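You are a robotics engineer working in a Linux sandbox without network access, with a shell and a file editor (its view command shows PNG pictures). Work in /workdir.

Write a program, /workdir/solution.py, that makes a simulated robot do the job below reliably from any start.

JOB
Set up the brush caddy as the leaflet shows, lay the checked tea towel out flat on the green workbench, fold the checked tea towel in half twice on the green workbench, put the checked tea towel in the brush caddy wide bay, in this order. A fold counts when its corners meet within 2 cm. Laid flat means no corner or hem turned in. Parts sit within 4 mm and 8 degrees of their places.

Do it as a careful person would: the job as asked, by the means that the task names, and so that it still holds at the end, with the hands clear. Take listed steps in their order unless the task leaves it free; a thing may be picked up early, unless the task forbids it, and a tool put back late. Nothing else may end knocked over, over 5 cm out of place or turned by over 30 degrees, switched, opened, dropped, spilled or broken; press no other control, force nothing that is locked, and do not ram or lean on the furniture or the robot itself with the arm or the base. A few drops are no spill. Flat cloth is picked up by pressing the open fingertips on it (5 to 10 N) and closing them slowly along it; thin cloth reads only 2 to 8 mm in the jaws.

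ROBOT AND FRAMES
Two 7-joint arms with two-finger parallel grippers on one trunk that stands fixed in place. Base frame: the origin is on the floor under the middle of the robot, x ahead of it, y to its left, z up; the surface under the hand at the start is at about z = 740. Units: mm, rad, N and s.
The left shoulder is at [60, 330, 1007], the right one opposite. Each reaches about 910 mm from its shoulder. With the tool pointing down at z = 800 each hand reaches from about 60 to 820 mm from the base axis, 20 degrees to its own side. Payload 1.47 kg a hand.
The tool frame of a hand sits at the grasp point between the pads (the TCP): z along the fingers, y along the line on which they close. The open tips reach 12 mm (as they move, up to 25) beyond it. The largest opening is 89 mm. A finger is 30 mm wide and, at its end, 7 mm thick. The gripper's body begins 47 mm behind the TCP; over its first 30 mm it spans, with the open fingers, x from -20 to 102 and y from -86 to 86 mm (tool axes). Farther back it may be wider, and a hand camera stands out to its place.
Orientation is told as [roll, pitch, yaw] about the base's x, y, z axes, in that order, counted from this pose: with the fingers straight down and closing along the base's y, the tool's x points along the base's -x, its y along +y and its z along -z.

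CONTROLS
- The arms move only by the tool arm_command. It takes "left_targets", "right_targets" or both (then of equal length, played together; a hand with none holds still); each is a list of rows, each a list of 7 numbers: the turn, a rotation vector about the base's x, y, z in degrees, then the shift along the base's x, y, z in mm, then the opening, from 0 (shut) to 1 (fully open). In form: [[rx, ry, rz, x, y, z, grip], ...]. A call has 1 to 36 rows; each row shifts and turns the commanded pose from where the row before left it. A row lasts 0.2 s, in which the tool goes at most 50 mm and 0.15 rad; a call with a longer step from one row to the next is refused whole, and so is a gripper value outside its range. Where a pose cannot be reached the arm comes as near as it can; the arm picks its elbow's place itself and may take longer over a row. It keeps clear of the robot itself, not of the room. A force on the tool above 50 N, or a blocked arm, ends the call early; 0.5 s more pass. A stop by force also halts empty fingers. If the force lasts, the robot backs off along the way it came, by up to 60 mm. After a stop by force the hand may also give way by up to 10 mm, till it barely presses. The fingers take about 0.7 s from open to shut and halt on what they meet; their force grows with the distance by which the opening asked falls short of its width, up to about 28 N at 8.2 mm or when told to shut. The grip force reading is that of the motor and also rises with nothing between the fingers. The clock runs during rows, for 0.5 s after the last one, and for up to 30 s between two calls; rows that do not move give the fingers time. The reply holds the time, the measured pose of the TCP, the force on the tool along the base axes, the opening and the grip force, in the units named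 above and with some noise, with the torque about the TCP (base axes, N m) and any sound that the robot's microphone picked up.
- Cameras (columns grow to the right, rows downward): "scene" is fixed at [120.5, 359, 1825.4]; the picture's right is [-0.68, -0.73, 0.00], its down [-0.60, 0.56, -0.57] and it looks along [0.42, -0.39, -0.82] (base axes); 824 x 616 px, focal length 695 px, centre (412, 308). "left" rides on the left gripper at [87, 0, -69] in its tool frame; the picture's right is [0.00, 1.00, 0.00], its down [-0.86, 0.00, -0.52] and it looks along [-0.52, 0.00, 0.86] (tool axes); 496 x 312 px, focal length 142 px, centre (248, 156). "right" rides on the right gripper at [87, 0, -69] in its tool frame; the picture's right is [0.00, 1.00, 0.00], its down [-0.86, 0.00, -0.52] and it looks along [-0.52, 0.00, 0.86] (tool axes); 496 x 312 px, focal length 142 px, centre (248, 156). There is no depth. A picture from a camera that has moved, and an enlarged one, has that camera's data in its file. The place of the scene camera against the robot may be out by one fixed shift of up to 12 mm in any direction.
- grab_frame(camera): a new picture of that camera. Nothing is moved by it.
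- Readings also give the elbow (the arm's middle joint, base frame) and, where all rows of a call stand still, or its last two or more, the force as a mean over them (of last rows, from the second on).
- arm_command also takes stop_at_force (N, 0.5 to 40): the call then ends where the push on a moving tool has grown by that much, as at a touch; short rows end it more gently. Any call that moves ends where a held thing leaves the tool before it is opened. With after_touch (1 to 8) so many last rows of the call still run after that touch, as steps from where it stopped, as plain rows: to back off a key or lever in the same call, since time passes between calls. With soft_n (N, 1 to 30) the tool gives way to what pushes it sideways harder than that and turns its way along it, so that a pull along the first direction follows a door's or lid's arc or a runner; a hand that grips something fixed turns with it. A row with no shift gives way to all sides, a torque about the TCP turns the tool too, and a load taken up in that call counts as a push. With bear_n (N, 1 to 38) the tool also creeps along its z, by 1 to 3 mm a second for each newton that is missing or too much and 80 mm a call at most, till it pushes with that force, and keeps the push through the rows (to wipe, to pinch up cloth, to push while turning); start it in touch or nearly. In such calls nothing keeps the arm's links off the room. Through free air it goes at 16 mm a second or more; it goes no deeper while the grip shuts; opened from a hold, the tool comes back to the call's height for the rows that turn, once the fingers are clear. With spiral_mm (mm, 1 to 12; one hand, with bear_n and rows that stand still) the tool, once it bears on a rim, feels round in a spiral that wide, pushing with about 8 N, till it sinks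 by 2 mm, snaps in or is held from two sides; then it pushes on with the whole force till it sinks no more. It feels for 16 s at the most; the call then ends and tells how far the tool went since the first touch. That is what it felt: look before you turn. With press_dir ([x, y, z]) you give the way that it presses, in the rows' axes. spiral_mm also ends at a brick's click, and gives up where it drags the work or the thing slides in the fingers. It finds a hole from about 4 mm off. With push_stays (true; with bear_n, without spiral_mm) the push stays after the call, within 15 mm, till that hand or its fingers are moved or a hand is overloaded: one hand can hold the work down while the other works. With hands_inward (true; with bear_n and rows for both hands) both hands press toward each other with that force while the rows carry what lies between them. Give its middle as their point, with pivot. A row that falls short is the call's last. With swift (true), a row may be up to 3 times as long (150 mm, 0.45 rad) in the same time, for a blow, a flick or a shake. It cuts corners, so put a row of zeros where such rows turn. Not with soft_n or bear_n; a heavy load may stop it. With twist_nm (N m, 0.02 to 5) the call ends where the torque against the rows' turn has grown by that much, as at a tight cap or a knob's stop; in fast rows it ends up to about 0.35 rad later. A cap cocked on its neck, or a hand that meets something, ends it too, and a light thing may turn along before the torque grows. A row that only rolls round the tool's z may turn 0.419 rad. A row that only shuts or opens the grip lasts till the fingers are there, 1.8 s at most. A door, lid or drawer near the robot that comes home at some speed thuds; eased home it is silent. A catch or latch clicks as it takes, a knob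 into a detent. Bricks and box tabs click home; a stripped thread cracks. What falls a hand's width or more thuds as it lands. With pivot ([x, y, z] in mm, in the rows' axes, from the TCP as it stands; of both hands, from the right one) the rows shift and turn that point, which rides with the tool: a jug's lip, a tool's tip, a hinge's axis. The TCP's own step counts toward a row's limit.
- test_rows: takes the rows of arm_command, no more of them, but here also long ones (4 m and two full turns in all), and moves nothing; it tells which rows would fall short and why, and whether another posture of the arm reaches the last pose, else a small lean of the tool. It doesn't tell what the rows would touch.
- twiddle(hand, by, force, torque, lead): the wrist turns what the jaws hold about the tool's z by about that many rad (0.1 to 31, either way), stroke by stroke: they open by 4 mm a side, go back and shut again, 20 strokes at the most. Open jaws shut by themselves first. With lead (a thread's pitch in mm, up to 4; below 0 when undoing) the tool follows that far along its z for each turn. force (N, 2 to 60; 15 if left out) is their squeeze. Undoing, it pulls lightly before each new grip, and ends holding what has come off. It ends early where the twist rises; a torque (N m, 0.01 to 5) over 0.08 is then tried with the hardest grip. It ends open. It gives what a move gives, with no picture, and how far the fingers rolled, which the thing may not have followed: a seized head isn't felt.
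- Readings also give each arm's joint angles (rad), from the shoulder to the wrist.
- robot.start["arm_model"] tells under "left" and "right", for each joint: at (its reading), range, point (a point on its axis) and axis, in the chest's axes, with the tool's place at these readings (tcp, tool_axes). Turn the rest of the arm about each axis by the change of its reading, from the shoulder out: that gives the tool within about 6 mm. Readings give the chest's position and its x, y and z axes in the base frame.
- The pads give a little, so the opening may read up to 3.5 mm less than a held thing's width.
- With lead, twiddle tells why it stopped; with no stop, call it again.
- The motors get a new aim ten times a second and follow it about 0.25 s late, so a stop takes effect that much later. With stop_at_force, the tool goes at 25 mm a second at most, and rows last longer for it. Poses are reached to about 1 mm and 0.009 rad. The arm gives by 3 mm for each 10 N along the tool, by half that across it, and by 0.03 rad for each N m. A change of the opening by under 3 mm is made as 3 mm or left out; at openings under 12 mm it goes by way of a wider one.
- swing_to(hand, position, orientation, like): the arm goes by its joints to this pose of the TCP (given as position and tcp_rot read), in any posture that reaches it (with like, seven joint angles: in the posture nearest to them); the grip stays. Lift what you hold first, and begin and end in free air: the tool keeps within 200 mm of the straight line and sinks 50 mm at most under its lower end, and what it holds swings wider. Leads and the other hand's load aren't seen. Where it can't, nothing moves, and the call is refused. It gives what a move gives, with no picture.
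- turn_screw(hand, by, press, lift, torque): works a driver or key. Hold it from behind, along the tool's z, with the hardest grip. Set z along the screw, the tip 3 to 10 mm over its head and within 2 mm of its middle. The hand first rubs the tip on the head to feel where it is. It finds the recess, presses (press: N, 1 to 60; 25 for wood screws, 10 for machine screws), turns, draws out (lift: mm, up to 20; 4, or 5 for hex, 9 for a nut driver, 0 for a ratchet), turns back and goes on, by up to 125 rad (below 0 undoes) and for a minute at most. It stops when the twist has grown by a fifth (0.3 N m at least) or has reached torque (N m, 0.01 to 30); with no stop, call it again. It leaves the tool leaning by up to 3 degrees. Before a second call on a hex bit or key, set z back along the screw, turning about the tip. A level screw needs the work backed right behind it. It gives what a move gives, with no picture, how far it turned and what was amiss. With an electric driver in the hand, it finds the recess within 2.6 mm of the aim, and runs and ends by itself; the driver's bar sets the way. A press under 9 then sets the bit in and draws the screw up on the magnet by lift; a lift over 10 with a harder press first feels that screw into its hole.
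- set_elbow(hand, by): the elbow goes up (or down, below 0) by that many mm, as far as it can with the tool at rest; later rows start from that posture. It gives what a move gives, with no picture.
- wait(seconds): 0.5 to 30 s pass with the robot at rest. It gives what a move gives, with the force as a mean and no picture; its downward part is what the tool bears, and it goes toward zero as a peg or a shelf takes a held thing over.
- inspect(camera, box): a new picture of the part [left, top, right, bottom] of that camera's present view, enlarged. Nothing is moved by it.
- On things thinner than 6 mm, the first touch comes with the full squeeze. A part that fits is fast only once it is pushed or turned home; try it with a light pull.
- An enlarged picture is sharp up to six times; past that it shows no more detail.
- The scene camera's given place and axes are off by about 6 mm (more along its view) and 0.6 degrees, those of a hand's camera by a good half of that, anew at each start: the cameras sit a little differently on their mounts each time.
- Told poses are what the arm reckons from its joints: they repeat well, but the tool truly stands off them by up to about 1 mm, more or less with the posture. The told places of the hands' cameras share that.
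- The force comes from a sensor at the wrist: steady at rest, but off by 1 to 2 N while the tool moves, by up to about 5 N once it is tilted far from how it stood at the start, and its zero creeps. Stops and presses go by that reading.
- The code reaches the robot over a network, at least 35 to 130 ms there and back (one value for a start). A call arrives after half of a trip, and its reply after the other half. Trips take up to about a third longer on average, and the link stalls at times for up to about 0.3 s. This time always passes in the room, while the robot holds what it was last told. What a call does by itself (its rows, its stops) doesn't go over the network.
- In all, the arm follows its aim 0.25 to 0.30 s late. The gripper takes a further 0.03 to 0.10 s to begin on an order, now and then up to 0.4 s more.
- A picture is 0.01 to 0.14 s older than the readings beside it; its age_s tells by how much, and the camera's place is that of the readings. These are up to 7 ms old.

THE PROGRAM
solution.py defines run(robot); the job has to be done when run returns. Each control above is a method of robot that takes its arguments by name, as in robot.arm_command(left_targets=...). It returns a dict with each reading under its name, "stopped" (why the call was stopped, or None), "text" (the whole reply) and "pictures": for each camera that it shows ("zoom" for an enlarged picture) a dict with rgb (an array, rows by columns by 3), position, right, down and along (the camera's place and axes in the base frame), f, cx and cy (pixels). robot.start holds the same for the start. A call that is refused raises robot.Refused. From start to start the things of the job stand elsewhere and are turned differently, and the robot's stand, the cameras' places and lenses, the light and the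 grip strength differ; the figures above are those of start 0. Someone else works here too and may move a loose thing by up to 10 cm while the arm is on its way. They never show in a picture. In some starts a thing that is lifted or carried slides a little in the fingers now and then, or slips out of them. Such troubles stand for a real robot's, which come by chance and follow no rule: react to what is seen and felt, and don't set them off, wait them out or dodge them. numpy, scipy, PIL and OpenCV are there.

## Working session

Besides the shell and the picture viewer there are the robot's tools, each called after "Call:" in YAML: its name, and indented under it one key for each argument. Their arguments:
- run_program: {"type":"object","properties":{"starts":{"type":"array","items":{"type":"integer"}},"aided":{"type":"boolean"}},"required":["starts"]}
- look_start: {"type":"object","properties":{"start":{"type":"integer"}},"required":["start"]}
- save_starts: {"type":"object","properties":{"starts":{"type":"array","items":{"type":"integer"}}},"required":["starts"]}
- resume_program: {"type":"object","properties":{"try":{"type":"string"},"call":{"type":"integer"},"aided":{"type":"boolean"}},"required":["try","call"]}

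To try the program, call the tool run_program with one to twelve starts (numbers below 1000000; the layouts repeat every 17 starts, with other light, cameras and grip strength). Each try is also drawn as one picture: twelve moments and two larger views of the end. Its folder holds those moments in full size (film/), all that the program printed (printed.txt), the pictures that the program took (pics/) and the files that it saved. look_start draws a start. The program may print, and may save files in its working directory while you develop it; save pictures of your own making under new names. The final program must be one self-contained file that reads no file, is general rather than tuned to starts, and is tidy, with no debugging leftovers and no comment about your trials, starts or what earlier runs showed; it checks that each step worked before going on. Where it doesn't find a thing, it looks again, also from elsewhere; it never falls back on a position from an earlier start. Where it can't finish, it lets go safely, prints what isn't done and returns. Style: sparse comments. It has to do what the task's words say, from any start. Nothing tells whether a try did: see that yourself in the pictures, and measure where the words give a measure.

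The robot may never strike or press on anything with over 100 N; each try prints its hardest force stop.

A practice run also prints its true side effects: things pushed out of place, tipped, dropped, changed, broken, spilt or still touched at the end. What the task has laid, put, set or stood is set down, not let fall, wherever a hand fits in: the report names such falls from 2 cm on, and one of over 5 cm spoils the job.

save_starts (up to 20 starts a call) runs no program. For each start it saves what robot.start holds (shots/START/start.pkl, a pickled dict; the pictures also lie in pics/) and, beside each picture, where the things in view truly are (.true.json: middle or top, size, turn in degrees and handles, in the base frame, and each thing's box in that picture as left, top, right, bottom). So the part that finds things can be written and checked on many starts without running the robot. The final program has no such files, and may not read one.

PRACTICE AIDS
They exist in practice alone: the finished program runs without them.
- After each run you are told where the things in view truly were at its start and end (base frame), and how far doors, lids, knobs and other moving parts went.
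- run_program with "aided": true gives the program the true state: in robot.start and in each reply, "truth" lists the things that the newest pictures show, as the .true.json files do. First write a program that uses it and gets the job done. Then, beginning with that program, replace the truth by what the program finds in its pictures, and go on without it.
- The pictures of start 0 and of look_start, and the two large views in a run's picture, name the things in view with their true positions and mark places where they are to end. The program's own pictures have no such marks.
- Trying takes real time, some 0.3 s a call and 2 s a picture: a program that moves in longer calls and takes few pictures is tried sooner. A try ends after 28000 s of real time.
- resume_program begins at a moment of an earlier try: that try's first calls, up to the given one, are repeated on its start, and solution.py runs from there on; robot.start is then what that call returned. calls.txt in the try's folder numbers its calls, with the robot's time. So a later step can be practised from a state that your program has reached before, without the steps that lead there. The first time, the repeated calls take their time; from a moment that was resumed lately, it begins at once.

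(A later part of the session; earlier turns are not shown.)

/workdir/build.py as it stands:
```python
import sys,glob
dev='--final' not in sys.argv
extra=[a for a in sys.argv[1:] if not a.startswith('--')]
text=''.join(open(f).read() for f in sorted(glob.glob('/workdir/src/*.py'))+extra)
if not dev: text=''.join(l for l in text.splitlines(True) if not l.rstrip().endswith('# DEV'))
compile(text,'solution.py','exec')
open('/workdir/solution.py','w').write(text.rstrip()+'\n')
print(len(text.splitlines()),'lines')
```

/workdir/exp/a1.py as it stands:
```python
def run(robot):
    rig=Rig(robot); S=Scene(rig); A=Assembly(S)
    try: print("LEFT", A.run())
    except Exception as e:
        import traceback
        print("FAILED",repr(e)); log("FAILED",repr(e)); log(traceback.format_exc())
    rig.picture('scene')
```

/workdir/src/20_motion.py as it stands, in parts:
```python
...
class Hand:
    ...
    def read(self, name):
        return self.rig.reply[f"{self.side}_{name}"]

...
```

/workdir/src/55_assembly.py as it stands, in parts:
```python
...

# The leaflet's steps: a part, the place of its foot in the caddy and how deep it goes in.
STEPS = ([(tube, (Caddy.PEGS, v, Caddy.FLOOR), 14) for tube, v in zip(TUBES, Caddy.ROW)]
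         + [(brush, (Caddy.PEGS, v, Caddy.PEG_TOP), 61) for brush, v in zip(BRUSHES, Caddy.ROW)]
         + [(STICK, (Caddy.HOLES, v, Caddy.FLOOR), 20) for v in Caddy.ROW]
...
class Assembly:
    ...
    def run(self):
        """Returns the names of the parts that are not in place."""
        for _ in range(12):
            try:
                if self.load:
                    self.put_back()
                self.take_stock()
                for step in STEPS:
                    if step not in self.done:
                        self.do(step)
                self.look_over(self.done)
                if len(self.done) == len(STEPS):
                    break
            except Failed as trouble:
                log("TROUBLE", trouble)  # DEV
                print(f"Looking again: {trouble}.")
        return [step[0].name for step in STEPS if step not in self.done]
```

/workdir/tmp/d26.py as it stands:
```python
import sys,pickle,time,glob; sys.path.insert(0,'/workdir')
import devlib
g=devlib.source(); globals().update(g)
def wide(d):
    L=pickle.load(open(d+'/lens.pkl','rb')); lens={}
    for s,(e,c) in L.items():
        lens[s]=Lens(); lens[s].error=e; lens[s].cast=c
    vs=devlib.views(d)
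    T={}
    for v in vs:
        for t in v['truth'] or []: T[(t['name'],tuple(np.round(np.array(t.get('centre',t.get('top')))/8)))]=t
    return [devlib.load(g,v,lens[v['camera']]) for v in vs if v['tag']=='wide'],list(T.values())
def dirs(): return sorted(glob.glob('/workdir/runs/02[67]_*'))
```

```bash
cd /workdir && sed -i 's/for _ in range(12):\n            try/X/' src/55_assembly.py && python3 - <<'E'
s=open('/workdir/exp/a1.py').read()
s='''TRIES=4
'''+s
open('/workdir/exp/a1.py','w').write(s)
s=open('/workdir/src/55_assembly.py').read().replace("for _ in range(12):","for _ in range(TRIES):").replace("STEPS = (","TRIES = 10\nSTEPS = (",1)
s=s.replace("# The leaflet's steps: a part, the place of its foot in the caddy and how deep it goes in.\nTRIES = 10\n","TRIES = 10\n# The leaflet's steps: a part, the place of its foot in the caddy and how deep it goes in.\n")
open('/workdir/src/55_assembly.py','w').write(s)
E
python3 build.py exp/a1.py; cat tmp/det2.py | head -30
```

```text
1822 lines
import sys; sys.path.insert(0,'/workdir/tmp')
from d26 import *
what=sys.argv[1]
for d in dirs():
    V,T=wide(d); t0=time.time(); sp=Space(V,(170,-680),(900,330)); s=d[-2:]+' '
    if what=='flat':
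      for cls,name in ((Caddy,'brush caddy'),(Board,'brush board'),(Handle,'caddy handle'),(Leaflet,'caddy leaflet')):
        C=cls.candidates(sp,2); sc,c=C[0]
        if cls is Handle: c.rise=6
        f,q=c.fitted(V)
        t=[t for t in T if t['name']==name]
        s+=f'{name[6:9]} {sc:.2f}/{C[1][0]:.2f} q{q:.2f} '
        if t:
            t=t[0]; p=f.point([96.5,0,0])[:2] if cls is Leaflet else f.xy
            s+=f"{np.round(p-t['centre'][:2],1)} {wrap(f.yaw-t['yaw']-90*(cls is Leaflet),180 if cls is Handle else 360):.1f} | "
    else:
      for kind in TUBES+BRUSHES+[STICK]:
        n=3 if kind is STICK else 1
        F=find_rods(sp,kind,n); s+=kind.name[0]+kind.name.split()[1][0]+':'
        for k,r in enumerate(F):
            e=min((norm(r.centre-t['centre']) for t in T if t['name'].replace(' stencil','')==kind.name),default=-1)
            s+=('%.2f/%.1f%s '%(r.sure,e,'' if r.upright else 'L')) if k<n else '(%.2f) '%r.sure
    print(s,'%.1fs'%(time.time()-t0))
```

Call:
run_program:
  starts: [51,52,53,55,56,59,60,61,62,63,65,67]
  aided: true

```text
start 51: the program ran to its end; ended at 363 s after 236 calls; force stops 0; side effects: none; picture: runs/029_start51/film.png
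truly, at the start (base frame, mm): brush caddy middle [373.0, -60.0, 760.0], turned -93.0 degrees; caddy handle middle [628.0, -101.0, 791.0], turned -89.0 degrees; red tube middle [538.0, 24.0, 783.0], turned -89.0 degrees; red stencil brush middle [593.0, -25.0, 811.0], turned -89.0 degrees; paste stick middle [549.0, -78.0, 787.0], turned -89.0 degrees; yellow tube middle [539.0, -26.0, 783.0], turned -89.0 degrees; yellow stencil brush middle [591.0, 75.0, 811.0], turned -89.0 degrees; paste stick middle [573.0, -131.0, 787.0], turned -131.0 degrees; blue tube middle [695.0, 72.0, 754.0], turned -91.0 degrees; blue stencil brush middle [592.0, 25.0, 811.0], turned -89.0 degrees; paste stick middle [555.0, -242.0, 752.0], turned -175.0 degrees; checked tea towel middle [547.0, -355.0, 762.0], its own corners [[506.0, -242.0, 741.0], [490.0, -346.0, 741.0], [536.0, -460.0, 741.0], [560.0, -295.0, 748.0]], 20% lying open; green workbench top [648.0, -298.0, 740.0], turned -90.0 degrees; brush caddy wide bay top [376.0, -5.0, 748.0], turned -93.0 degrees; caddy leaflet middle [770.0, -174.0, 873.0], turned -88.0 degrees; small yellow t-shirt middle [519.0, 437.0, 772.0], its own corners (two of the hem, then the upper outer ends) [[428.0, 407.0, 746.0], [515.0, 399.0, 742.0], [593.0, 366.0, 743.0], [487.0, 532.0, 741.0]], the middle of its top edge [608.0, 483.0, 747.0], 23% lying open
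truly, at the end (base frame, mm): brush caddy middle [372.0, -61.0, 760.0], turned -94.0 degrees; caddy handle middle [370.0, -107.0, 793.0], turned 176.0 degrees; red tube middle [427.0, -141.0, 785.0], turned 121.0 degrees; red stencil brush middle [425.0, -142.0, 827.0], turned -74.0 degrees; paste stick middle [304.0, -180.0, 789.0], turned -118.0 degrees; yellow tube middle [367.0, -137.0, 785.0], turned -148.0 degrees; yellow stencil brush middle [367.0, -134.0, 827.0], turned -115.0 degrees; paste stick middle [364.0, -185.0, 789.0], turned 139.0 degrees; blue tube middle [307.0, -133.0, 785.0], turned 138.0 degrees; blue stencil brush middle [308.0, -132.0, 827.0], turned -136.0 degrees; paste stick middle [423.0, -190.0, 789.0], turned 21.0 degrees; checked tea towel middle [547.0, -355.0, 762.0], its own corners [[506.0, -242.0, 741.0], [490.0, -346.0, 741.0], [536.0, -459.0, 741.0], [561.0, -293.0, 748.0]], 20% lying open; green workbench top [648.0, -298.0, 740.0], turned -90.0 degrees; brush caddy wide bay top [376.0, -6.0, 748.0], turned -94.0 degrees; small yellow t-shirt middle [519.0, 437.0, 772.0], its own corners (two of the hem, then the upper outer ends) [[428.0, 407.0, 746.0], [515.0, 399.0, 742.0], [593.0, 366.0, 743.0], [487.0, 532.0, 741.0]], the middle of its top edge [608.0, 483.0, 747.0], 23% lying open
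LEFT []

start 52: the program ran to its end; ended at 374 s after 259 calls; force stops 0; side effects: none; picture: runs/029_start52/film.png
truly, at the start (base frame, mm): brush caddy middle [334.0, -55.0, 760.0], turned -93.0 degrees; caddy handle middle [581.0, -160.0, 791.0], turned -90.0 degrees; red tube middle [493.0, -33.0, 783.0], turned -90.0 degrees; red stencil brush middle [547.0, -83.0, 811.0], turned -90.0 degrees; paste stick middle [503.0, -136.0, 787.0], turned -90.0 degrees; yellow tube middle [493.0, -83.0, 783.0], turned -90.0 degrees; yellow stencil brush middle [547.0, 17.0, 811.0], turned -90.0 degrees; paste stick middle [547.0, -209.0, 787.0], turned -32.0 degrees; blue tube middle [627.0, 70.0, 754.0], turned -51.0 degrees; blue stencil brush middle [547.0, -33.0, 811.0], turned -90.0 degrees; paste stick middle [527.0, -301.0, 752.0], turned -179.0 degrees; checked tea towel middle [369.0, -456.0, 766.0], its own corners [[366.0, -346.0, 741.0], [330.0, -458.0, 742.0], [370.0, -567.0, 741.0], [374.0, -387.0, 781.0]], 18% lying open; green workbench top [598.0, -348.0, 740.0], turned -90.0 degrees; brush caddy wide bay top [337.0, 0.0, 748.0], turned -93.0 degrees; brush board middle [533.0, -108.0, 758.0], turned -90.0 degrees; small yellow t-shirt middle [469.0, 387.0, 772.0], its own corners (two of the hem, then the upper outer ends) [[378.0, 357.0, 746.0], [465.0, 349.0, 742.0], [543.0, 316.0, 743.0], [437.0, 482.0, 741.0]], the middle of its top edge [558.0, 433.0, 747.0], 23% lying open
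truly, at the end (base frame, mm): brush caddy middle [334.0, -55.0, 760.0], turned -93.0 degrees; caddy handle middle [333.0, -101.0, 793.0], turned 177.0 degrees; red tube middle [390.0, -134.0, 785.0], turned 120.0 degrees; red stencil brush middle [391.0, -135.0, 827.0], turned -75.0 degrees; paste stick middle [268.0, -175.0, 789.0], turned -120.0 degrees; yellow tube middle [330.0, -131.0, 785.0], turned -164.0 degrees; yellow stencil brush middle [331.0, -129.0, 827.0], turned -120.0 degrees; paste stick middle [389.0, -183.0, 789.0], turned -108.0 degrees; blue tube middle [271.0, -127.0, 785.0], turned 30.0 degrees; blue stencil brush middle [271.0, -127.0, 827.0], turned -104.0 degrees; paste stick middle [328.0, -180.0, 789.0], turned 3.0 degrees; checked tea towel middle [369.0, -456.0, 766.0], its own corners [[366.0, -346.0, 741.0], [330.0, -458.0, 742.0], [370.0, -567.0, 741.0], [374.0, -387.0, 781.0]], 18% lying open; green workbench top [598.0, -348.0, 740.0], turned -90.0 degrees; brush caddy wide bay top [337.0, 0.0, 748.0], turned -93.0 degrees; small yellow t-shirt middle [469.0, 387.0, 772.0], its own corners (two of the hem, then the upper outer ends) [[378.0, 357.0, 746.0], [465.0, 349.0, 742.0], [543.0, 316.0, 743.0], [437.0, 482.0, 741.0]], the middle of its top edge [558.0, 433.0, 747.0], 23% lying open; brush board middle [533.0, -107.0, 758.0], turned -90.0 degrees
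Looking again: something is in the way of the yellow tube.
LEFT []

start 53: the program ran to its end; ended at 504 s after 315 calls; force stops 0; side effects: none; picture: runs/029_start53/film.png
truly, at the start (base frame, mm): brush caddy middle [332.0, -84.0, 760.0], turned -94.0 degrees; caddy handle middle [583.0, -126.0, 791.0], turned -88.0 degrees; red tube middle [491.0, -3.0, 783.0], turned -88.0 degrees; red stencil brush middle [546.0, -51.0, 811.0], turned -88.0 degrees; paste stick middle [515.0, -102.0, 787.0], turned -134.0 degrees; yellow tube middle [492.0, -53.0, 783.0], turned -88.0 degrees; yellow stencil brush middle [543.0, 49.0, 811.0], turned -88.0 degrees; paste stick middle [506.0, -157.0, 787.0], turned -88.0 degrees; blue tube middle [647.0, 35.0, 754.0], turned -89.0 degrees; blue stencil brush middle [545.0, -1.0, 811.0], turned -88.0 degrees; paste stick middle [473.0, -315.0, 781.0], turned -117.0 degrees; checked tea towel middle [397.0, -476.0, 761.0], its own corners [[375.0, -360.0, 741.0], [356.0, -478.0, 741.0], [386.0, -593.0, 741.0], [409.0, -405.0, 761.0]], 20% lying open; green workbench top [598.0, -348.0, 740.0], turned -90.0 degrees; brush caddy wide bay top [336.0, -29.0, 748.0], turned -94.0 degrees; caddy leaflet middle [734.0, -432.0, 873.0], turned -86.0 degrees; brush board middle [533.0, -76.0, 758.0], turned -88.0 degrees
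truly, at the end (base frame, mm): brush caddy middle [322.0, -77.0, 760.0], turned -96.0 degrees; caddy handle middle [317.0, -123.0, 793.0], turned 174.0 degrees; red tube middle [374.0, -159.0, 785.0], turned 121.0 degrees; red stencil brush middle [371.0, -160.0, 827.0], turned -74.0 degrees; paste stick middle [248.0, -194.0, 789.0], turned -151.0 degrees; yellow tube middle [314.0, -152.0, 785.0], turned 180.0 degrees; yellow stencil brush middle [313.0, -150.0, 827.0], turned -119.0 degrees; paste stick middle [309.0, -200.0, 789.0], turned -120.0 degrees; blue tube middle [254.0, -147.0, 785.0], turned -79.0 degrees; blue stencil brush middle [253.0, -143.0, 827.0], turned -105.0 degrees; paste stick middle [368.0, -209.0, 789.0], turned 168.0 degrees; checked tea towel middle [397.0, -476.0, 761.0], its own corners [[375.0, -360.0, 741.0], [356.0, -478.0, 741.0], [386.0, -593.0, 741.0], [409.0, -405.0, 761.0]], 20% lying open; green workbench top [598.0, -348.0, 740.0], turned -90.0 degrees; brush caddy wide bay top [328.0, -23.0, 748.0], turned -96.0 degrees; small yellow t-shirt middle [469.0, 387.0, 772.0], its own corners (two of the hem, then the upper outer ends) [[378.0, 357.0, 746.0], [465.0, 349.0, 742.0], [543.0, 316.0, 743.0], [437.0, 482.0, 741.0]], the middle of its top edge [558.0, 433.0, 747.0], 23% lying open
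Looking again: the paste stick does not go in.
LEFT []

start 55: the program ran to its end; ended at 337 s after 231 calls; force stops 0; side effects: none; picture: runs/029_start55/film.png
truly, at the start (base frame, mm): brush caddy middle [385.0, -44.0, 760.0], turned -87.0 degrees; caddy handle middle [638.0, -50.0, 791.0], turned -91.0 degrees; red tube middle [553.0, 78.0, 783.0], turned -91.0 degrees; red stencil brush middle [606.0, 27.0, 811.0], turned -91.0 degrees; paste stick middle [567.0, -82.0, 787.0], turned 87.0 degrees; yellow tube middle [552.0, 28.0, 783.0], turned -91.0 degrees; yellow stencil brush middle [608.0, 127.0, 811.0], turned -91.0 degrees; paste stick middle [598.0, -132.0, 787.0], turned -86.0 degrees; blue tube middle [652.0, 114.0, 783.0], turned -35.0 degrees; blue stencil brush middle [607.0, 77.0, 811.0], turned -91.0 degrees; paste stick middle [546.0, -270.0, 781.0], turned -51.0 degrees; checked tea towel middle [530.0, -431.0, 764.0], its own corners [[520.0, -322.0, 741.0], [489.0, -436.0, 741.0], [532.0, -534.0, 741.0], [507.0, -369.0, 771.0]], 16% lying open; green workbench top [648.0, -248.0, 740.0], turned -90.0 degrees; brush caddy wide bay top [383.0, 11.0, 748.0], turned -87.0 degrees; brush board middle [592.0, 3.0, 758.0], turned -91.0 degrees; small yellow t-shirt middle [519.0, 487.0, 772.0], its own corners (two of the hem, then the upper outer ends) [[428.0, 457.0, 746.0], [515.0, 449.0, 742.0], [593.0, 416.0, 743.0], [487.0, 582.0, 741.0]], the middle of its top edge [608.0, 533.0, 747.0], 23% lying open
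truly, at the end (base frame, mm): brush caddy middle [386.0, -45.0, 760.0], turned -87.0 degrees; caddy handle middle [388.0, -91.0, 793.0], turned -177.0 degrees; red tube middle [449.0, -117.0, 785.0], turned 44.0 degrees; red stencil brush middle [449.0, -119.0, 827.0], turned -62.0 degrees; paste stick middle [392.0, -170.0, 789.0], turned -19.0 degrees; yellow tube middle [389.0, -121.0, 785.0], turned -150.0 degrees; yellow stencil brush middle [390.0, -120.0, 827.0], turned -136.0 degrees; paste stick middle [454.0, -168.0, 789.0], turned -160.0 degrees; blue tube middle [329.0, -123.0, 785.0], turned -95.0 degrees; blue stencil brush middle [329.0, -121.0, 827.0], turned -137.0 degrees; paste stick middle [333.0, -173.0, 789.0], turned -125.0 degrees; checked tea towel middle [530.0, -431.0, 764.0], its own corners [[520.0, -322.0, 741.0], [489.0, -436.0, 741.0], [532.0, -534.0, 741.0], [507.0, -369.0, 771.0]], 16% lying open; green workbench top [648.0, -248.0, 740.0], turned -90.0 degrees; brush caddy wide bay top [383.0, 10.0, 748.0], turned -87.0 degrees; small yellow t-shirt middle [519.0, 487.0, 772.0], its own corners (two of the hem, then the upper outer ends) [[428.0, 457.0, 746.0], [515.0, 449.0, 742.0], [593.0, 416.0, 743.0], [487.0, 582.0, 741.0]], the middle of its top edge [608.0, 533.0, 747.0], 23% lying open
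LEFT []

start 56: the program ran to its end; ended at 364 s after 244 calls; force stops 0; side effects: none; picture: runs/029_start56/film.png
truly, at the start (base frame, mm): brush caddy middle [374.0, -221.0, 760.0], turned -86.0 degrees; caddy handle middle [631.0, -273.0, 791.0], turned -89.0 degrees; red tube middle [646.0, -4.0, 754.0], turned 152.0 degrees; red stencil brush middle [596.0, -197.0, 811.0], turned -89.0 degrees; paste stick middle [552.0, -250.0, 787.0], turned -89.0 degrees; yellow tube middle [542.0, -197.0, 783.0], turned -89.0 degrees; yellow stencil brush middle [595.0, -97.0, 811.0], turned -89.0 degrees; paste stick middle [598.0, -298.0, 787.0], turned 150.0 degrees; blue tube middle [541.0, -97.0, 783.0], turned -89.0 degrees; blue stencil brush middle [595.0, -147.0, 811.0], turned -89.0 degrees; paste stick middle [576.0, -416.0, 781.0], turned 14.0 degrees; checked tea towel middle [465.0, -587.0, 763.0], its own corners [[423.0, -468.0, 741.0], [415.0, -575.0, 741.0], [473.0, -690.0, 741.0], [453.0, -535.0, 774.0]], 19% lying open; green workbench top [648.0, -448.0, 740.0], turned -90.0 degrees; brush caddy wide bay top [371.0, -167.0, 748.0], turned -86.0 degrees; small yellow t-shirt middle [519.0, 287.0, 772.0], its own corners (two of the hem, then the upper outer ends) [[428.0, 257.0, 746.0], [515.0, 248.0, 742.0], [594.0, 216.0, 743.0], [487.0, 382.0, 741.0]], the middle of its top edge [608.0, 333.0, 747.0], 23% lying open; brush board middle [582.0, -222.0, 758.0], turned -89.0 degrees
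truly, at the end (base frame, mm): brush caddy middle [373.0, -220.0, 760.0], turned -86.0 degrees; caddy handle middle [376.0, -266.0, 793.0], turned -176.0 degrees; red tube middle [438.0, -292.0, 785.0], turned -8.0 degrees; red stencil brush middle [439.0, -292.0, 827.0], turned -104.0 degrees; paste stick middle [322.0, -348.0, 789.0], turned -164.0 degrees; yellow tube middle [379.0, -296.0, 785.0], turned 120.0 degrees; yellow stencil brush middle [377.0, -295.0, 827.0], turned -120.0 degrees; paste stick middle [442.0, -340.0, 789.0], turned 91.0 degrees; blue tube middle [318.0, -300.0, 785.0], turned 136.0 degrees; blue stencil brush middle [317.0, -299.0, 827.0], turned -104.0 degrees; paste stick middle [381.0, -344.0, 789.0], turned -46.0 degrees; checked tea towel middle [465.0, -587.0, 763.0], its own corners [[423.0, -468.0, 741.0], [415.0, -575.0, 741.0], [473.0, -690.0, 741.0], [453.0, -535.0, 774.0]], 19% lying open; green workbench top [648.0, -448.0, 740.0], turned -90.0 degrees; brush caddy wide bay top [370.0, -165.0, 748.0], turned -86.0 degrees; small yellow t-shirt middle [519.0, 287.0, 772.0], its own corners (two of the hem, then the upper outer ends) [[428.0, 257.0, 746.0], [515.0, 248.0, 742.0], [594.0, 216.0, 743.0], [487.0, 382.0, 741.0]], the middle of its top edge [608.0, 333.0, 747.0], 23% lying open; brush board middle [581.0, -220.0, 758.0], turned -89.0 degrees
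LEFT []

start 59: the program ran to its end; ended at 413 s after 268 calls; force stops 0; side effects: none; picture: runs/029_start59/film.png
truly, at the start (base frame, mm): brush caddy middle [382.0, -82.0, 760.0], turned -86.0 degrees; caddy handle middle [631.0, -110.0, 791.0], turned -90.0 degrees; red tube middle [543.0, 17.0, 783.0], turned -90.0 degrees; red stencil brush middle [597.0, -33.0, 811.0], turned -90.0 degrees; paste stick middle [589.0, -85.0, 787.0], turned 156.0 degrees; yellow tube middle [543.0, -33.0, 783.0], turned -90.0 degrees; yellow stencil brush middle [597.0, 67.0, 811.0], turned -90.0 degrees; paste stick middle [553.0, -138.0, 787.0], turned -90.0 degrees; blue tube middle [703.0, 74.0, 754.0], turned -96.0 degrees; blue stencil brush middle [597.0, 17.0, 811.0], turned -90.0 degrees; paste stick middle [567.0, -261.0, 781.0], turned 5.0 degrees; checked tea towel middle [468.0, -439.0, 761.0], its own corners [[432.0, -319.0, 741.0], [421.0, -436.0, 741.0], [453.0, -550.0, 741.0], [480.0, -382.0, 742.0]], 20% lying open; green workbench top [648.0, -298.0, 740.0], turned -90.0 degrees; brush caddy wide bay top [379.0, -27.0, 748.0], turned -86.0 degrees; small yellow t-shirt middle [519.0, 437.0, 772.0], its own corners (two of the hem, then the upper outer ends) [[428.0, 407.0, 746.0], [515.0, 399.0, 742.0], [593.0, 366.0, 743.0], [487.0, 532.0, 741.0]], the middle of its top edge [608.0, 483.0, 747.0], 23% lying open; brush board middle [583.0, -58.0, 758.0], turned -90.0 degrees
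truly, at the end (base frame, mm): brush caddy middle [379.0, -81.0, 760.0], turned -85.0 degrees; caddy handle middle [382.0, -127.0, 793.0], turned -175.0 degrees; red tube middle [446.0, -151.0, 785.0], turned 123.0 degrees; red stencil brush middle [444.0, -151.0, 827.0], turned -72.0 degrees; paste stick middle [450.0, -199.0, 789.0], turned 83.0 degrees; yellow tube middle [385.0, -156.0, 785.0], turned -162.0 degrees; yellow stencil brush middle [385.0, -155.0, 827.0], turned -119.0 degrees; paste stick middle [389.0, -204.0, 789.0], turned -178.0 degrees; blue tube middle [326.0, -161.0, 785.0], turned -143.0 degrees; blue stencil brush middle [325.0, -161.0, 827.0], turned -103.0 degrees; paste stick middle [329.0, -209.0, 789.0], turned -82.0 degrees; checked tea towel middle [468.0, -439.0, 761.0], its own corners [[432.0, -319.0, 741.0], [421.0, -436.0, 741.0], [453.0, -550.0, 741.0], [480.0, -382.0, 742.0]], 20% lying open; green workbench top [648.0, -298.0, 740.0], turned -90.0 degrees; brush caddy wide bay top [374.0, -26.0, 748.0], turned -85.0 degrees; small yellow t-shirt middle [519.0, 437.0, 772.0], its own corners (two of the hem, then the upper outer ends) [[428.0, 407.0, 746.0], [515.0, 399.0, 742.0], [593.0, 366.0, 743.0], [487.0, 532.0, 741.0]], the middle of its top edge [608.0, 483.0, 747.0], 23% lying open
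LEFT []

start 60: the program ran to its end; ended at 571 s after 326 calls; force stops 0; side effects: none; picture: runs/029_start60/film.png
truly, at the start (base frame, mm): brush caddy middle [355.0, -79.0, 760.0], turned -90.0 degrees; caddy handle middle [583.0, -126.0, 791.0], turned -91.0 degrees; red tube middle [497.0, 2.0, 783.0], turned -91.0 degrees; red stencil brush middle [550.0, -49.0, 811.0], turned -91.0 degrees; paste stick middle [543.0, -93.0, 787.0], turned -36.0 degrees; yellow tube middle [659.0, 51.0, 754.0], turned 97.0 degrees; yellow stencil brush middle [552.0, 51.0, 811.0], turned -91.0 degrees; paste stick middle [516.0, -152.0, 787.0], turned -177.0 degrees; blue tube middle [498.0, 52.0, 783.0], turned -91.0 degrees; blue stencil brush middle [551.0, 1.0, 811.0], turned -91.0 degrees; paste stick middle [513.0, -305.0, 781.0], turned 42.0 degrees; checked tea towel middle [446.0, -494.0, 761.0], its own corners [[427.0, -380.0, 741.0], [399.0, -489.0, 741.0], [426.0, -610.0, 741.0], [468.0, -442.0, 744.0]], 21% lying open; green workbench top [598.0, -348.0, 740.0], turned -90.0 degrees; brush caddy wide bay top [354.0, -24.0, 748.0], turned -90.0 degrees; brush board middle [536.0, -74.0, 758.0], turned -91.0 degrees; small yellow t-shirt middle [469.0, 387.0, 772.0], its own corners (two of the hem, then the upper outer ends) [[378.0, 357.0, 746.0], [465.0, 348.0, 742.0], [544.0, 316.0, 743.0], [437.0, 482.0, 741.0]], the middle of its top edge [558.0, 433.0, 747.0], 23% lying open
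truly, at the end (base frame, mm): brush caddy middle [358.0, -81.0, 760.0], turned -90.0 degrees; caddy handle middle [360.0, -127.0, 793.0], turned -180.0 degrees; red tube middle [419.0, -157.0, 785.0], turned 120.0 degrees; red stencil brush middle [418.0, -156.0, 827.0], turned -76.0 degrees; paste stick middle [301.0, -206.0, 789.0], turned -111.0 degrees; yellow tube middle [358.0, -157.0, 785.0], turned -161.0 degrees; yellow stencil brush middle [359.0, -158.0, 827.0], turned -121.0 degrees; paste stick middle [419.0, -204.0, 789.0], turned 93.0 degrees; blue tube middle [299.0, -157.0, 785.0], turned -81.0 degrees; blue stencil brush middle [298.0, -156.0, 827.0], turned -115.0 degrees; paste stick middle [360.0, -206.0, 789.0], turned -33.0 degrees; checked tea towel middle [446.0, -494.0, 761.0], its own corners [[427.0, -380.0, 741.0], [399.0, -489.0, 741.0], [426.0, -610.0, 741.0], [468.0, -442.0, 744.0]], 21% lying open; green workbench top [598.0, -348.0, 740.0], turned -90.0 degrees; brush caddy wide bay top [358.0, -26.0, 748.0], turned -90.0 degrees; small yellow t-shirt middle [469.0, 387.0, 772.0], its own corners (two of the hem, then the upper outer ends) [[378.0, 357.0, 746.0], [465.0, 348.0, 742.0], [544.0, 316.0, 743.0], [437.0, 482.0, 741.0]], the middle of its top edge [558.0, 433.0, 747.0], 23% lying open; brush board middle [534.0, -74.0, 758.0], turned -91.0 degrees
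Looking again: the blue brush does not go in.
Looking again: the blue brush is no longer there.
LEFT []

start 61: the program ran to its end; ended at 461 s after 293 calls; force stops 0; side effects: none; picture: runs/029_start61/film.png
truly, at the start (base frame, mm): brush caddy middle [330.0, -152.0, 760.0], turned -88.0 degrees; caddy handle middle [581.0, -210.0, 791.0], turned -90.0 degrees; red tube middle [540.0, -183.0, 783.0], turned -33.0 degrees; red stencil brush middle [547.0, -133.0, 811.0], turned -90.0 degrees; paste stick middle [586.0, -17.0, 787.0], turned 156.0 degrees; yellow tube middle [652.0, -35.0, 754.0], turned 95.0 degrees; yellow stencil brush middle [547.0, -33.0, 811.0], turned -90.0 degrees; paste stick middle [503.0, -238.0, 787.0], turned -90.0 degrees; blue tube middle [493.0, -33.0, 783.0], turned -90.0 degrees; blue stencil brush middle [547.0, -83.0, 811.0], turned -90.0 degrees; paste stick middle [517.0, -416.0, 781.0], turned 28.0 degrees; checked tea towel middle [475.0, -541.0, 763.0], its own corners [[434.0, -424.0, 741.0], [423.0, -546.0, 741.0], [454.0, -649.0, 743.0], [475.0, -495.0, 777.0]], 21% lying open; green workbench top [598.0, -398.0, 740.0], turned -90.0 degrees; brush caddy wide bay top [327.0, -97.0, 748.0], turned -88.0 degrees; brush board middle [533.0, -158.0, 758.0], turned -90.0 degrees; small yellow t-shirt middle [469.0, 337.0, 772.0], its own corners (two of the hem, then the upper outer ends) [[378.0, 307.0, 746.0], [465.0, 299.0, 742.0], [543.0, 266.0, 743.0], [437.0, 432.0, 741.0]], the middle of its top edge [558.0, 383.0, 747.0], 23% lying open
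truly, at the end (base frame, mm): brush caddy middle [330.0, -153.0, 760.0], turned -88.0 degrees; caddy handle middle [332.0, -199.0, 793.0], turned -177.0 degrees; red tube middle [393.0, -226.0, 785.0], turned -49.0 degrees; red stencil brush middle [391.0, -226.0, 827.0], turned -89.0 degrees; paste stick middle [276.0, -280.0, 789.0], turned 111.0 degrees; yellow tube middle [333.0, -229.0, 785.0], turned -126.0 degrees; yellow stencil brush middle [332.0, -226.0, 827.0], turned -120.0 degrees; paste stick middle [395.0, -275.0, 789.0], turned -165.0 degrees; blue tube middle [274.0, -231.0, 785.0], turned 16.0 degrees; blue stencil brush middle [275.0, -231.0, 827.0], turned -120.0 degrees; paste stick middle [335.0, -278.0, 789.0], turned -32.0 degrees; checked tea towel middle [475.0, -541.0, 763.0], its own corners [[434.0, -424.0, 741.0], [423.0, -546.0, 741.0], [454.0, -649.0, 743.0], [475.0, -495.0, 777.0]], 21% lying open; green workbench top [598.0, -398.0, 740.0], turned -90.0 degrees; brush caddy wide bay top [328.0, -98.0, 748.0], turned -88.0 degrees; small yellow t-shirt middle [469.0, 337.0, 772.0], its own corners (two of the hem, then the upper outer ends) [[378.0, 307.0, 746.0], [465.0, 299.0, 742.0], [543.0, 266.0, 743.0], [437.0, 432.0, 741.0]], the middle of its top edge [558.0, 383.0, 747.0], 23% lying open; brush board middle [532.0, -157.0, 758.0], turned -90.0 degrees
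Looking again: the left hand did not get to its place.
LEFT []

start 62: the program ran to its end; ended at 402 s after 261 calls; force stops 0; side effects: none; picture: runs/029_start62/film.png
truly, at the start (base frame, mm): brush caddy middle [396.0, -109.0, 760.0], turned -88.0 degrees; caddy handle middle [634.0, -102.0, 791.0], turned -89.0 degrees; red tube middle [544.0, 23.0, 783.0], turned -89.0 degrees; red stencil brush middle [599.0, -26.0, 811.0], turned -89.0 degrees; paste stick middle [687.0, 77.0, 752.0], turned -89.0 degrees; yellow tube middle [598.0, -85.0, 783.0], turned -102.0 degrees; yellow stencil brush middle [598.0, 74.0, 811.0], turned -89.0 degrees; paste stick middle [565.0, -179.0, 787.0], turned 67.0 degrees; blue tube middle [638.0, 23.0, 783.0], turned 175.0 degrees; blue stencil brush middle [598.0, 24.0, 811.0], turned -89.0 degrees; paste stick middle [574.0, -300.0, 781.0], turned 4.0 degrees; checked tea towel middle [485.0, -482.0, 761.0], its own corners [[488.0, -373.0, 741.0], [442.0, -456.0, 741.0], [450.0, -579.0, 742.0], [487.0, -431.0, 774.0]], 20% lying open; green workbench top [648.0, -298.0, 740.0], turned -90.0 degrees; brush caddy wide bay top [393.0, -54.0, 748.0], turned -88.0 degrees; caddy leaflet middle [824.0, -305.0, 873.0], turned -78.0 degrees; brush board middle [586.0, -51.0, 758.0], turned -89.0 degrees
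truly, at the end (base frame, mm): brush caddy middle [397.0, -110.0, 760.0], turned -88.0 degrees; caddy handle middle [399.0, -156.0, 793.0], turned -177.0 degrees; red tube middle [460.0, -184.0, 785.0], turned 106.0 degrees; red stencil brush middle [460.0, -185.0, 827.0], turned -89.0 degrees; paste stick middle [461.0, -233.0, 789.0], turned 109.0 degrees; yellow tube middle [400.0, -187.0, 785.0], turned -132.0 degrees; yellow stencil brush middle [400.0, -185.0, 827.0], turned -119.0 degrees; paste stick middle [403.0, -236.0, 789.0], turned -23.0 degrees; blue tube middle [340.0, -188.0, 785.0], turned 117.0 degrees; blue stencil brush middle [340.0, -186.0, 827.0], turned -134.0 degrees; paste stick middle [342.0, -238.0, 789.0], turned -71.0 degrees; checked tea towel middle [485.0, -482.0, 761.0], its own corners [[488.0, -373.0, 741.0], [442.0, -456.0, 741.0], [450.0, -579.0, 742.0], [487.0, -431.0, 774.0]], 20% lying open; green workbench top [648.0, -298.0, 740.0], turned -90.0 degrees; brush caddy wide bay top [394.0, -55.0, 748.0], turned -88.0 degrees; small yellow t-shirt middle [519.0, 437.0, 772.0], its own corners (two of the hem, then the upper outer ends) [[428.0, 407.0, 746.0], [515.0, 399.0, 742.0], [593.0, 366.0, 743.0], [487.0, 532.0, 741.0]], the middle of its top edge [608.0, 483.0, 747.0], 23% lying open
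LEFT []

start 63: the program ran to its end; ended at 293 s after 213 calls; force stops 0; side effects: none; picture: runs/029_start63/film.png
truly, at the start (base frame, mm): brush caddy middle [326.0, 20.0, 760.0], turned -90.0 degrees; caddy handle middle [574.0, -73.0, 791.0], turned -89.0 degrees; red tube middle [522.0, -38.0, 783.0], turned 165.0 degrees; red stencil brush middle [539.0, 3.0, 811.0], turned -89.0 degrees; paste stick middle [517.0, -97.0, 787.0], turned 75.0 degrees; yellow tube middle [577.0, 118.0, 783.0], turned 94.0 degrees; yellow stencil brush middle [538.0, 103.0, 811.0], turned -89.0 degrees; paste stick middle [539.0, -162.0, 787.0], turned 27.0 degrees; blue tube middle [514.0, 183.0, 754.0], turned 177.0 degrees; blue stencil brush middle [538.0, 53.0, 811.0], turned -89.0 degrees; paste stick middle [451.0, -207.0, 781.0], turned -74.0 degrees; checked tea towel middle [430.0, -387.0, 764.0], its own corners [[405.0, -274.0, 741.0], [386.0, -383.0, 741.0], [425.0, -487.0, 741.0], [416.0, -331.0, 779.0]], 18% lying open; green workbench top [598.0, -248.0, 740.0], turned -90.0 degrees; brush caddy wide bay top [326.0, 75.0, 748.0], turned -90.0 degrees; brush board middle [525.0, -22.0, 758.0], turned -89.0 degrees; small yellow t-shirt middle [469.0, 487.0, 772.0], its own corners (two of the hem, then the upper outer ends) [[378.0, 457.0, 746.0], [465.0, 449.0, 742.0], [543.0, 416.0, 743.0], [437.0, 582.0, 741.0]], the middle of its top edge [558.0, 533.0, 747.0], 23% lying open
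truly, at the end (base frame, mm): brush caddy middle [327.0, 21.0, 760.0], turned -90.0 degrees; caddy handle middle [328.0, -25.0, 793.0], turned -180.0 degrees; red tube middle [387.0, -55.0, 785.0], turned -134.0 degrees; red stencil brush middle [388.0, -54.0, 827.0], turned -104.0 degrees; paste stick middle [267.0, -104.0, 789.0], turned 45.0 degrees; yellow tube middle [328.0, -55.0, 785.0], turned 49.0 degrees; yellow stencil brush middle [327.0, -54.0, 827.0], turned -120.0 degrees; paste stick middle [327.0, -105.0, 789.0], turned -64.0 degrees; blue tube middle [267.0, -55.0, 785.0], turned 140.0 degrees; blue stencil brush middle [268.0, -55.0, 827.0], turned -104.0 degrees; paste stick middle [388.0, -105.0, 789.0], turned -164.0 degrees; checked tea towel middle [430.0, -387.0, 764.0], its own corners [[405.0, -274.0, 741.0], [386.0, -383.0, 741.0], [425.0, -487.0, 741.0], [416.0, -331.0, 779.0]], 18% lying open; green workbench top [598.0, -248.0, 740.0], turned -90.0 degrees; brush caddy wide bay top [327.0, 76.0, 748.0], turned -90.0 degrees; small yellow t-shirt middle [469.0, 487.0, 772.0], its own corners (two of the hem, then the upper outer ends) [[378.0, 457.0, 746.0], [465.0, 449.0, 742.0], [543.0, 416.0, 743.0], [437.0, 582.0, 741.0]], the middle of its top edge [558.0, 533.0, 747.0], 23% lying open; brush board middle [522.0, -24.0, 758.0], turned -87.0 degrees
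LEFT []

start 65: the program ran to its end; ended at 326 s after 217 calls; force stops 0; side effects: none; picture: runs/029_start65/film.png
truly, at the start (base frame, mm): brush caddy middle [431.0, -206.0, 760.0], turned -87.0 degrees; caddy handle middle [689.0, -199.0, 791.0], turned -91.0 degrees; red tube middle [603.0, -70.0, 783.0], turned -91.0 degrees; red stencil brush middle [656.0, -121.0, 811.0], turned -91.0 degrees; paste stick middle [651.0, -292.0, 787.0], turned -180.0 degrees; yellow tube middle [602.0, -120.0, 783.0], turned -91.0 degrees; yellow stencil brush middle [658.0, -21.0, 811.0], turned -91.0 degrees; paste stick middle [610.0, -225.0, 787.0], turned -91.0 degrees; blue tube middle [604.0, -20.0, 783.0], turned -91.0 degrees; blue stencil brush middle [657.0, -71.0, 811.0], turned -91.0 degrees; paste stick middle [610.0, -337.0, 752.0], turned -175.0 degrees; checked tea towel middle [594.0, -505.0, 760.0], its own corners [[564.0, -395.0, 741.0], [547.0, -505.0, 741.0], [591.0, -603.0, 741.0], [581.0, -440.0, 764.0]], 19% lying open; green workbench top [698.0, -398.0, 740.0], turned -90.0 degrees; brush caddy wide bay top [428.0, -151.0, 748.0], turned -87.0 degrees; small yellow t-shirt middle [569.0, 337.0, 772.0], its own corners (two of the hem, then the upper outer ends) [[478.0, 307.0, 746.0], [565.0, 299.0, 742.0], [643.0, 266.0, 743.0], [537.0, 432.0, 741.0]], the middle of its top edge [658.0, 383.0, 747.0], 23% lying open; brush board middle [642.0, -146.0, 758.0], turned -91.0 degrees
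truly, at the end (base frame, mm): brush caddy middle [432.0, -207.0, 760.0], turned -86.0 degrees; caddy handle middle [435.0, -253.0, 793.0], turned -177.0 degrees; red tube middle [496.0, -279.0, 785.0], turned 89.0 degrees; red stencil brush middle [494.0, -280.0, 827.0], turned -91.0 degrees; paste stick middle [500.0, -327.0, 789.0], turned 120.0 degrees; yellow tube middle [437.0, -283.0, 785.0], turned -176.0 degrees; yellow stencil brush middle [437.0, -283.0, 827.0], turned -121.0 degrees; paste stick middle [441.0, -330.0, 789.0], turned 178.0 degrees; blue tube middle [377.0, -287.0, 785.0], turned 160.0 degrees; blue stencil brush middle [375.0, -288.0, 827.0], turned -90.0 degrees; paste stick middle [382.0, -336.0, 789.0], turned 73.0 degrees; checked tea towel middle [594.0, -505.0, 760.0], its own corners [[564.0, -395.0, 741.0], [547.0, -505.0, 741.0], [591.0, -603.0, 741.0], [581.0, -440.0, 764.0]], 19% lying open; green workbench top [698.0, -398.0, 740.0], turned -90.0 degrees; brush caddy wide bay top [429.0, -152.0, 748.0], turned -86.0 degrees; small yellow t-shirt middle [569.0, 337.0, 772.0], its own corners (two of the hem, then the upper outer ends) [[478.0, 307.0, 746.0], [565.0, 299.0, 742.0], [643.0, 266.0, 743.0], [537.0, 432.0, 741.0]], the middle of its top edge [658.0, 383.0, 747.0], 23% lying open
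LEFT []

start 67: the program ran to its end; ended at 359 s after 239 calls; force stops 0; side effects: none; picture: runs/029_start67/film.png
truly, at the start (base frame, mm): brush caddy middle [341.0, -121.0, 760.0], turned -89.0 degrees; caddy handle middle [581.0, -144.0, 791.0], turned -92.0 degrees; red tube middle [652.0, 26.0, 754.0], turned 89.0 degrees; red stencil brush middle [549.0, -66.0, 811.0], turned -92.0 degrees; paste stick middle [520.0, -127.0, 787.0], turned 13.0 degrees; yellow tube middle [495.0, -64.0, 783.0], turned -92.0 degrees; yellow stencil brush middle [552.0, 34.0, 811.0], turned -92.0 degrees; paste stick middle [541.0, -177.0, 787.0], turned -28.0 degrees; blue tube middle [498.0, 36.0, 783.0], turned -92.0 degrees; blue stencil brush middle [551.0, -16.0, 811.0], turned -92.0 degrees; paste stick middle [514.0, -299.0, 781.0], turned -174.0 degrees; checked tea towel middle [431.0, -452.0, 764.0], its own corners [[402.0, -338.0, 741.0], [380.0, -446.0, 741.0], [416.0, -550.0, 741.0], [407.0, -407.0, 778.0]], 19% lying open; green workbench top [598.0, -348.0, 740.0], turned -90.0 degrees; brush caddy wide bay top [340.0, -66.0, 748.0], turned -89.0 degrees; brush board middle [534.0, -90.0, 758.0], turned -92.0 degrees; small yellow t-shirt middle [469.0, 387.0, 772.0], its own corners (two of the hem, then the upper outer ends) [[378.0, 357.0, 746.0], [465.0, 349.0, 742.0], [543.0, 316.0, 743.0], [437.0, 482.0, 741.0]], the middle of its top edge [558.0, 433.0, 747.0], 23% lying open
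truly, at the end (base frame, mm): brush caddy middle [341.0, -122.0, 760.0], turned -89.0 degrees; caddy handle middle [342.0, -168.0, 793.0], turned -179.0 degrees; red tube middle [401.0, -197.0, 785.0], turned 152.0 degrees; red stencil brush middle [402.0, -197.0, 827.0], turned -92.0 degrees; paste stick middle [281.0, -247.0, 789.0], turned -17.0 degrees; yellow tube middle [342.0, -198.0, 785.0], turned 27.0 degrees; yellow stencil brush middle [342.0, -197.0, 827.0], turned -122.0 degrees; paste stick middle [401.0, -246.0, 789.0], turned -88.0 degrees; blue tube middle [281.0, -198.0, 785.0], turned 28.0 degrees; blue stencil brush middle [282.0, -199.0, 827.0], turned -107.0 degrees; paste stick middle [343.0, -249.0, 789.0], turned 112.0 degrees; checked tea towel middle [431.0, -452.0, 764.0], its own corners [[402.0, -338.0, 741.0], [380.0, -446.0, 741.0], [416.0, -550.0, 741.0], [407.0, -407.0, 778.0]], 19% lying open; green workbench top [598.0, -348.0, 740.0], turned -90.0 degrees; brush caddy wide bay top [340.0, -67.0, 748.0], turned -89.0 degrees; small yellow t-shirt middle [469.0, 387.0, 772.0], its own corners (two of the hem, then the upper outer ends) [[378.0, 357.0, 746.0], [465.0, 349.0, 742.0], [543.0, 316.0, 743.0], [437.0, 482.0, 741.0]], the middle of its top edge [558.0, 433.0, 747.0], 23% lying open
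LEFT []
```

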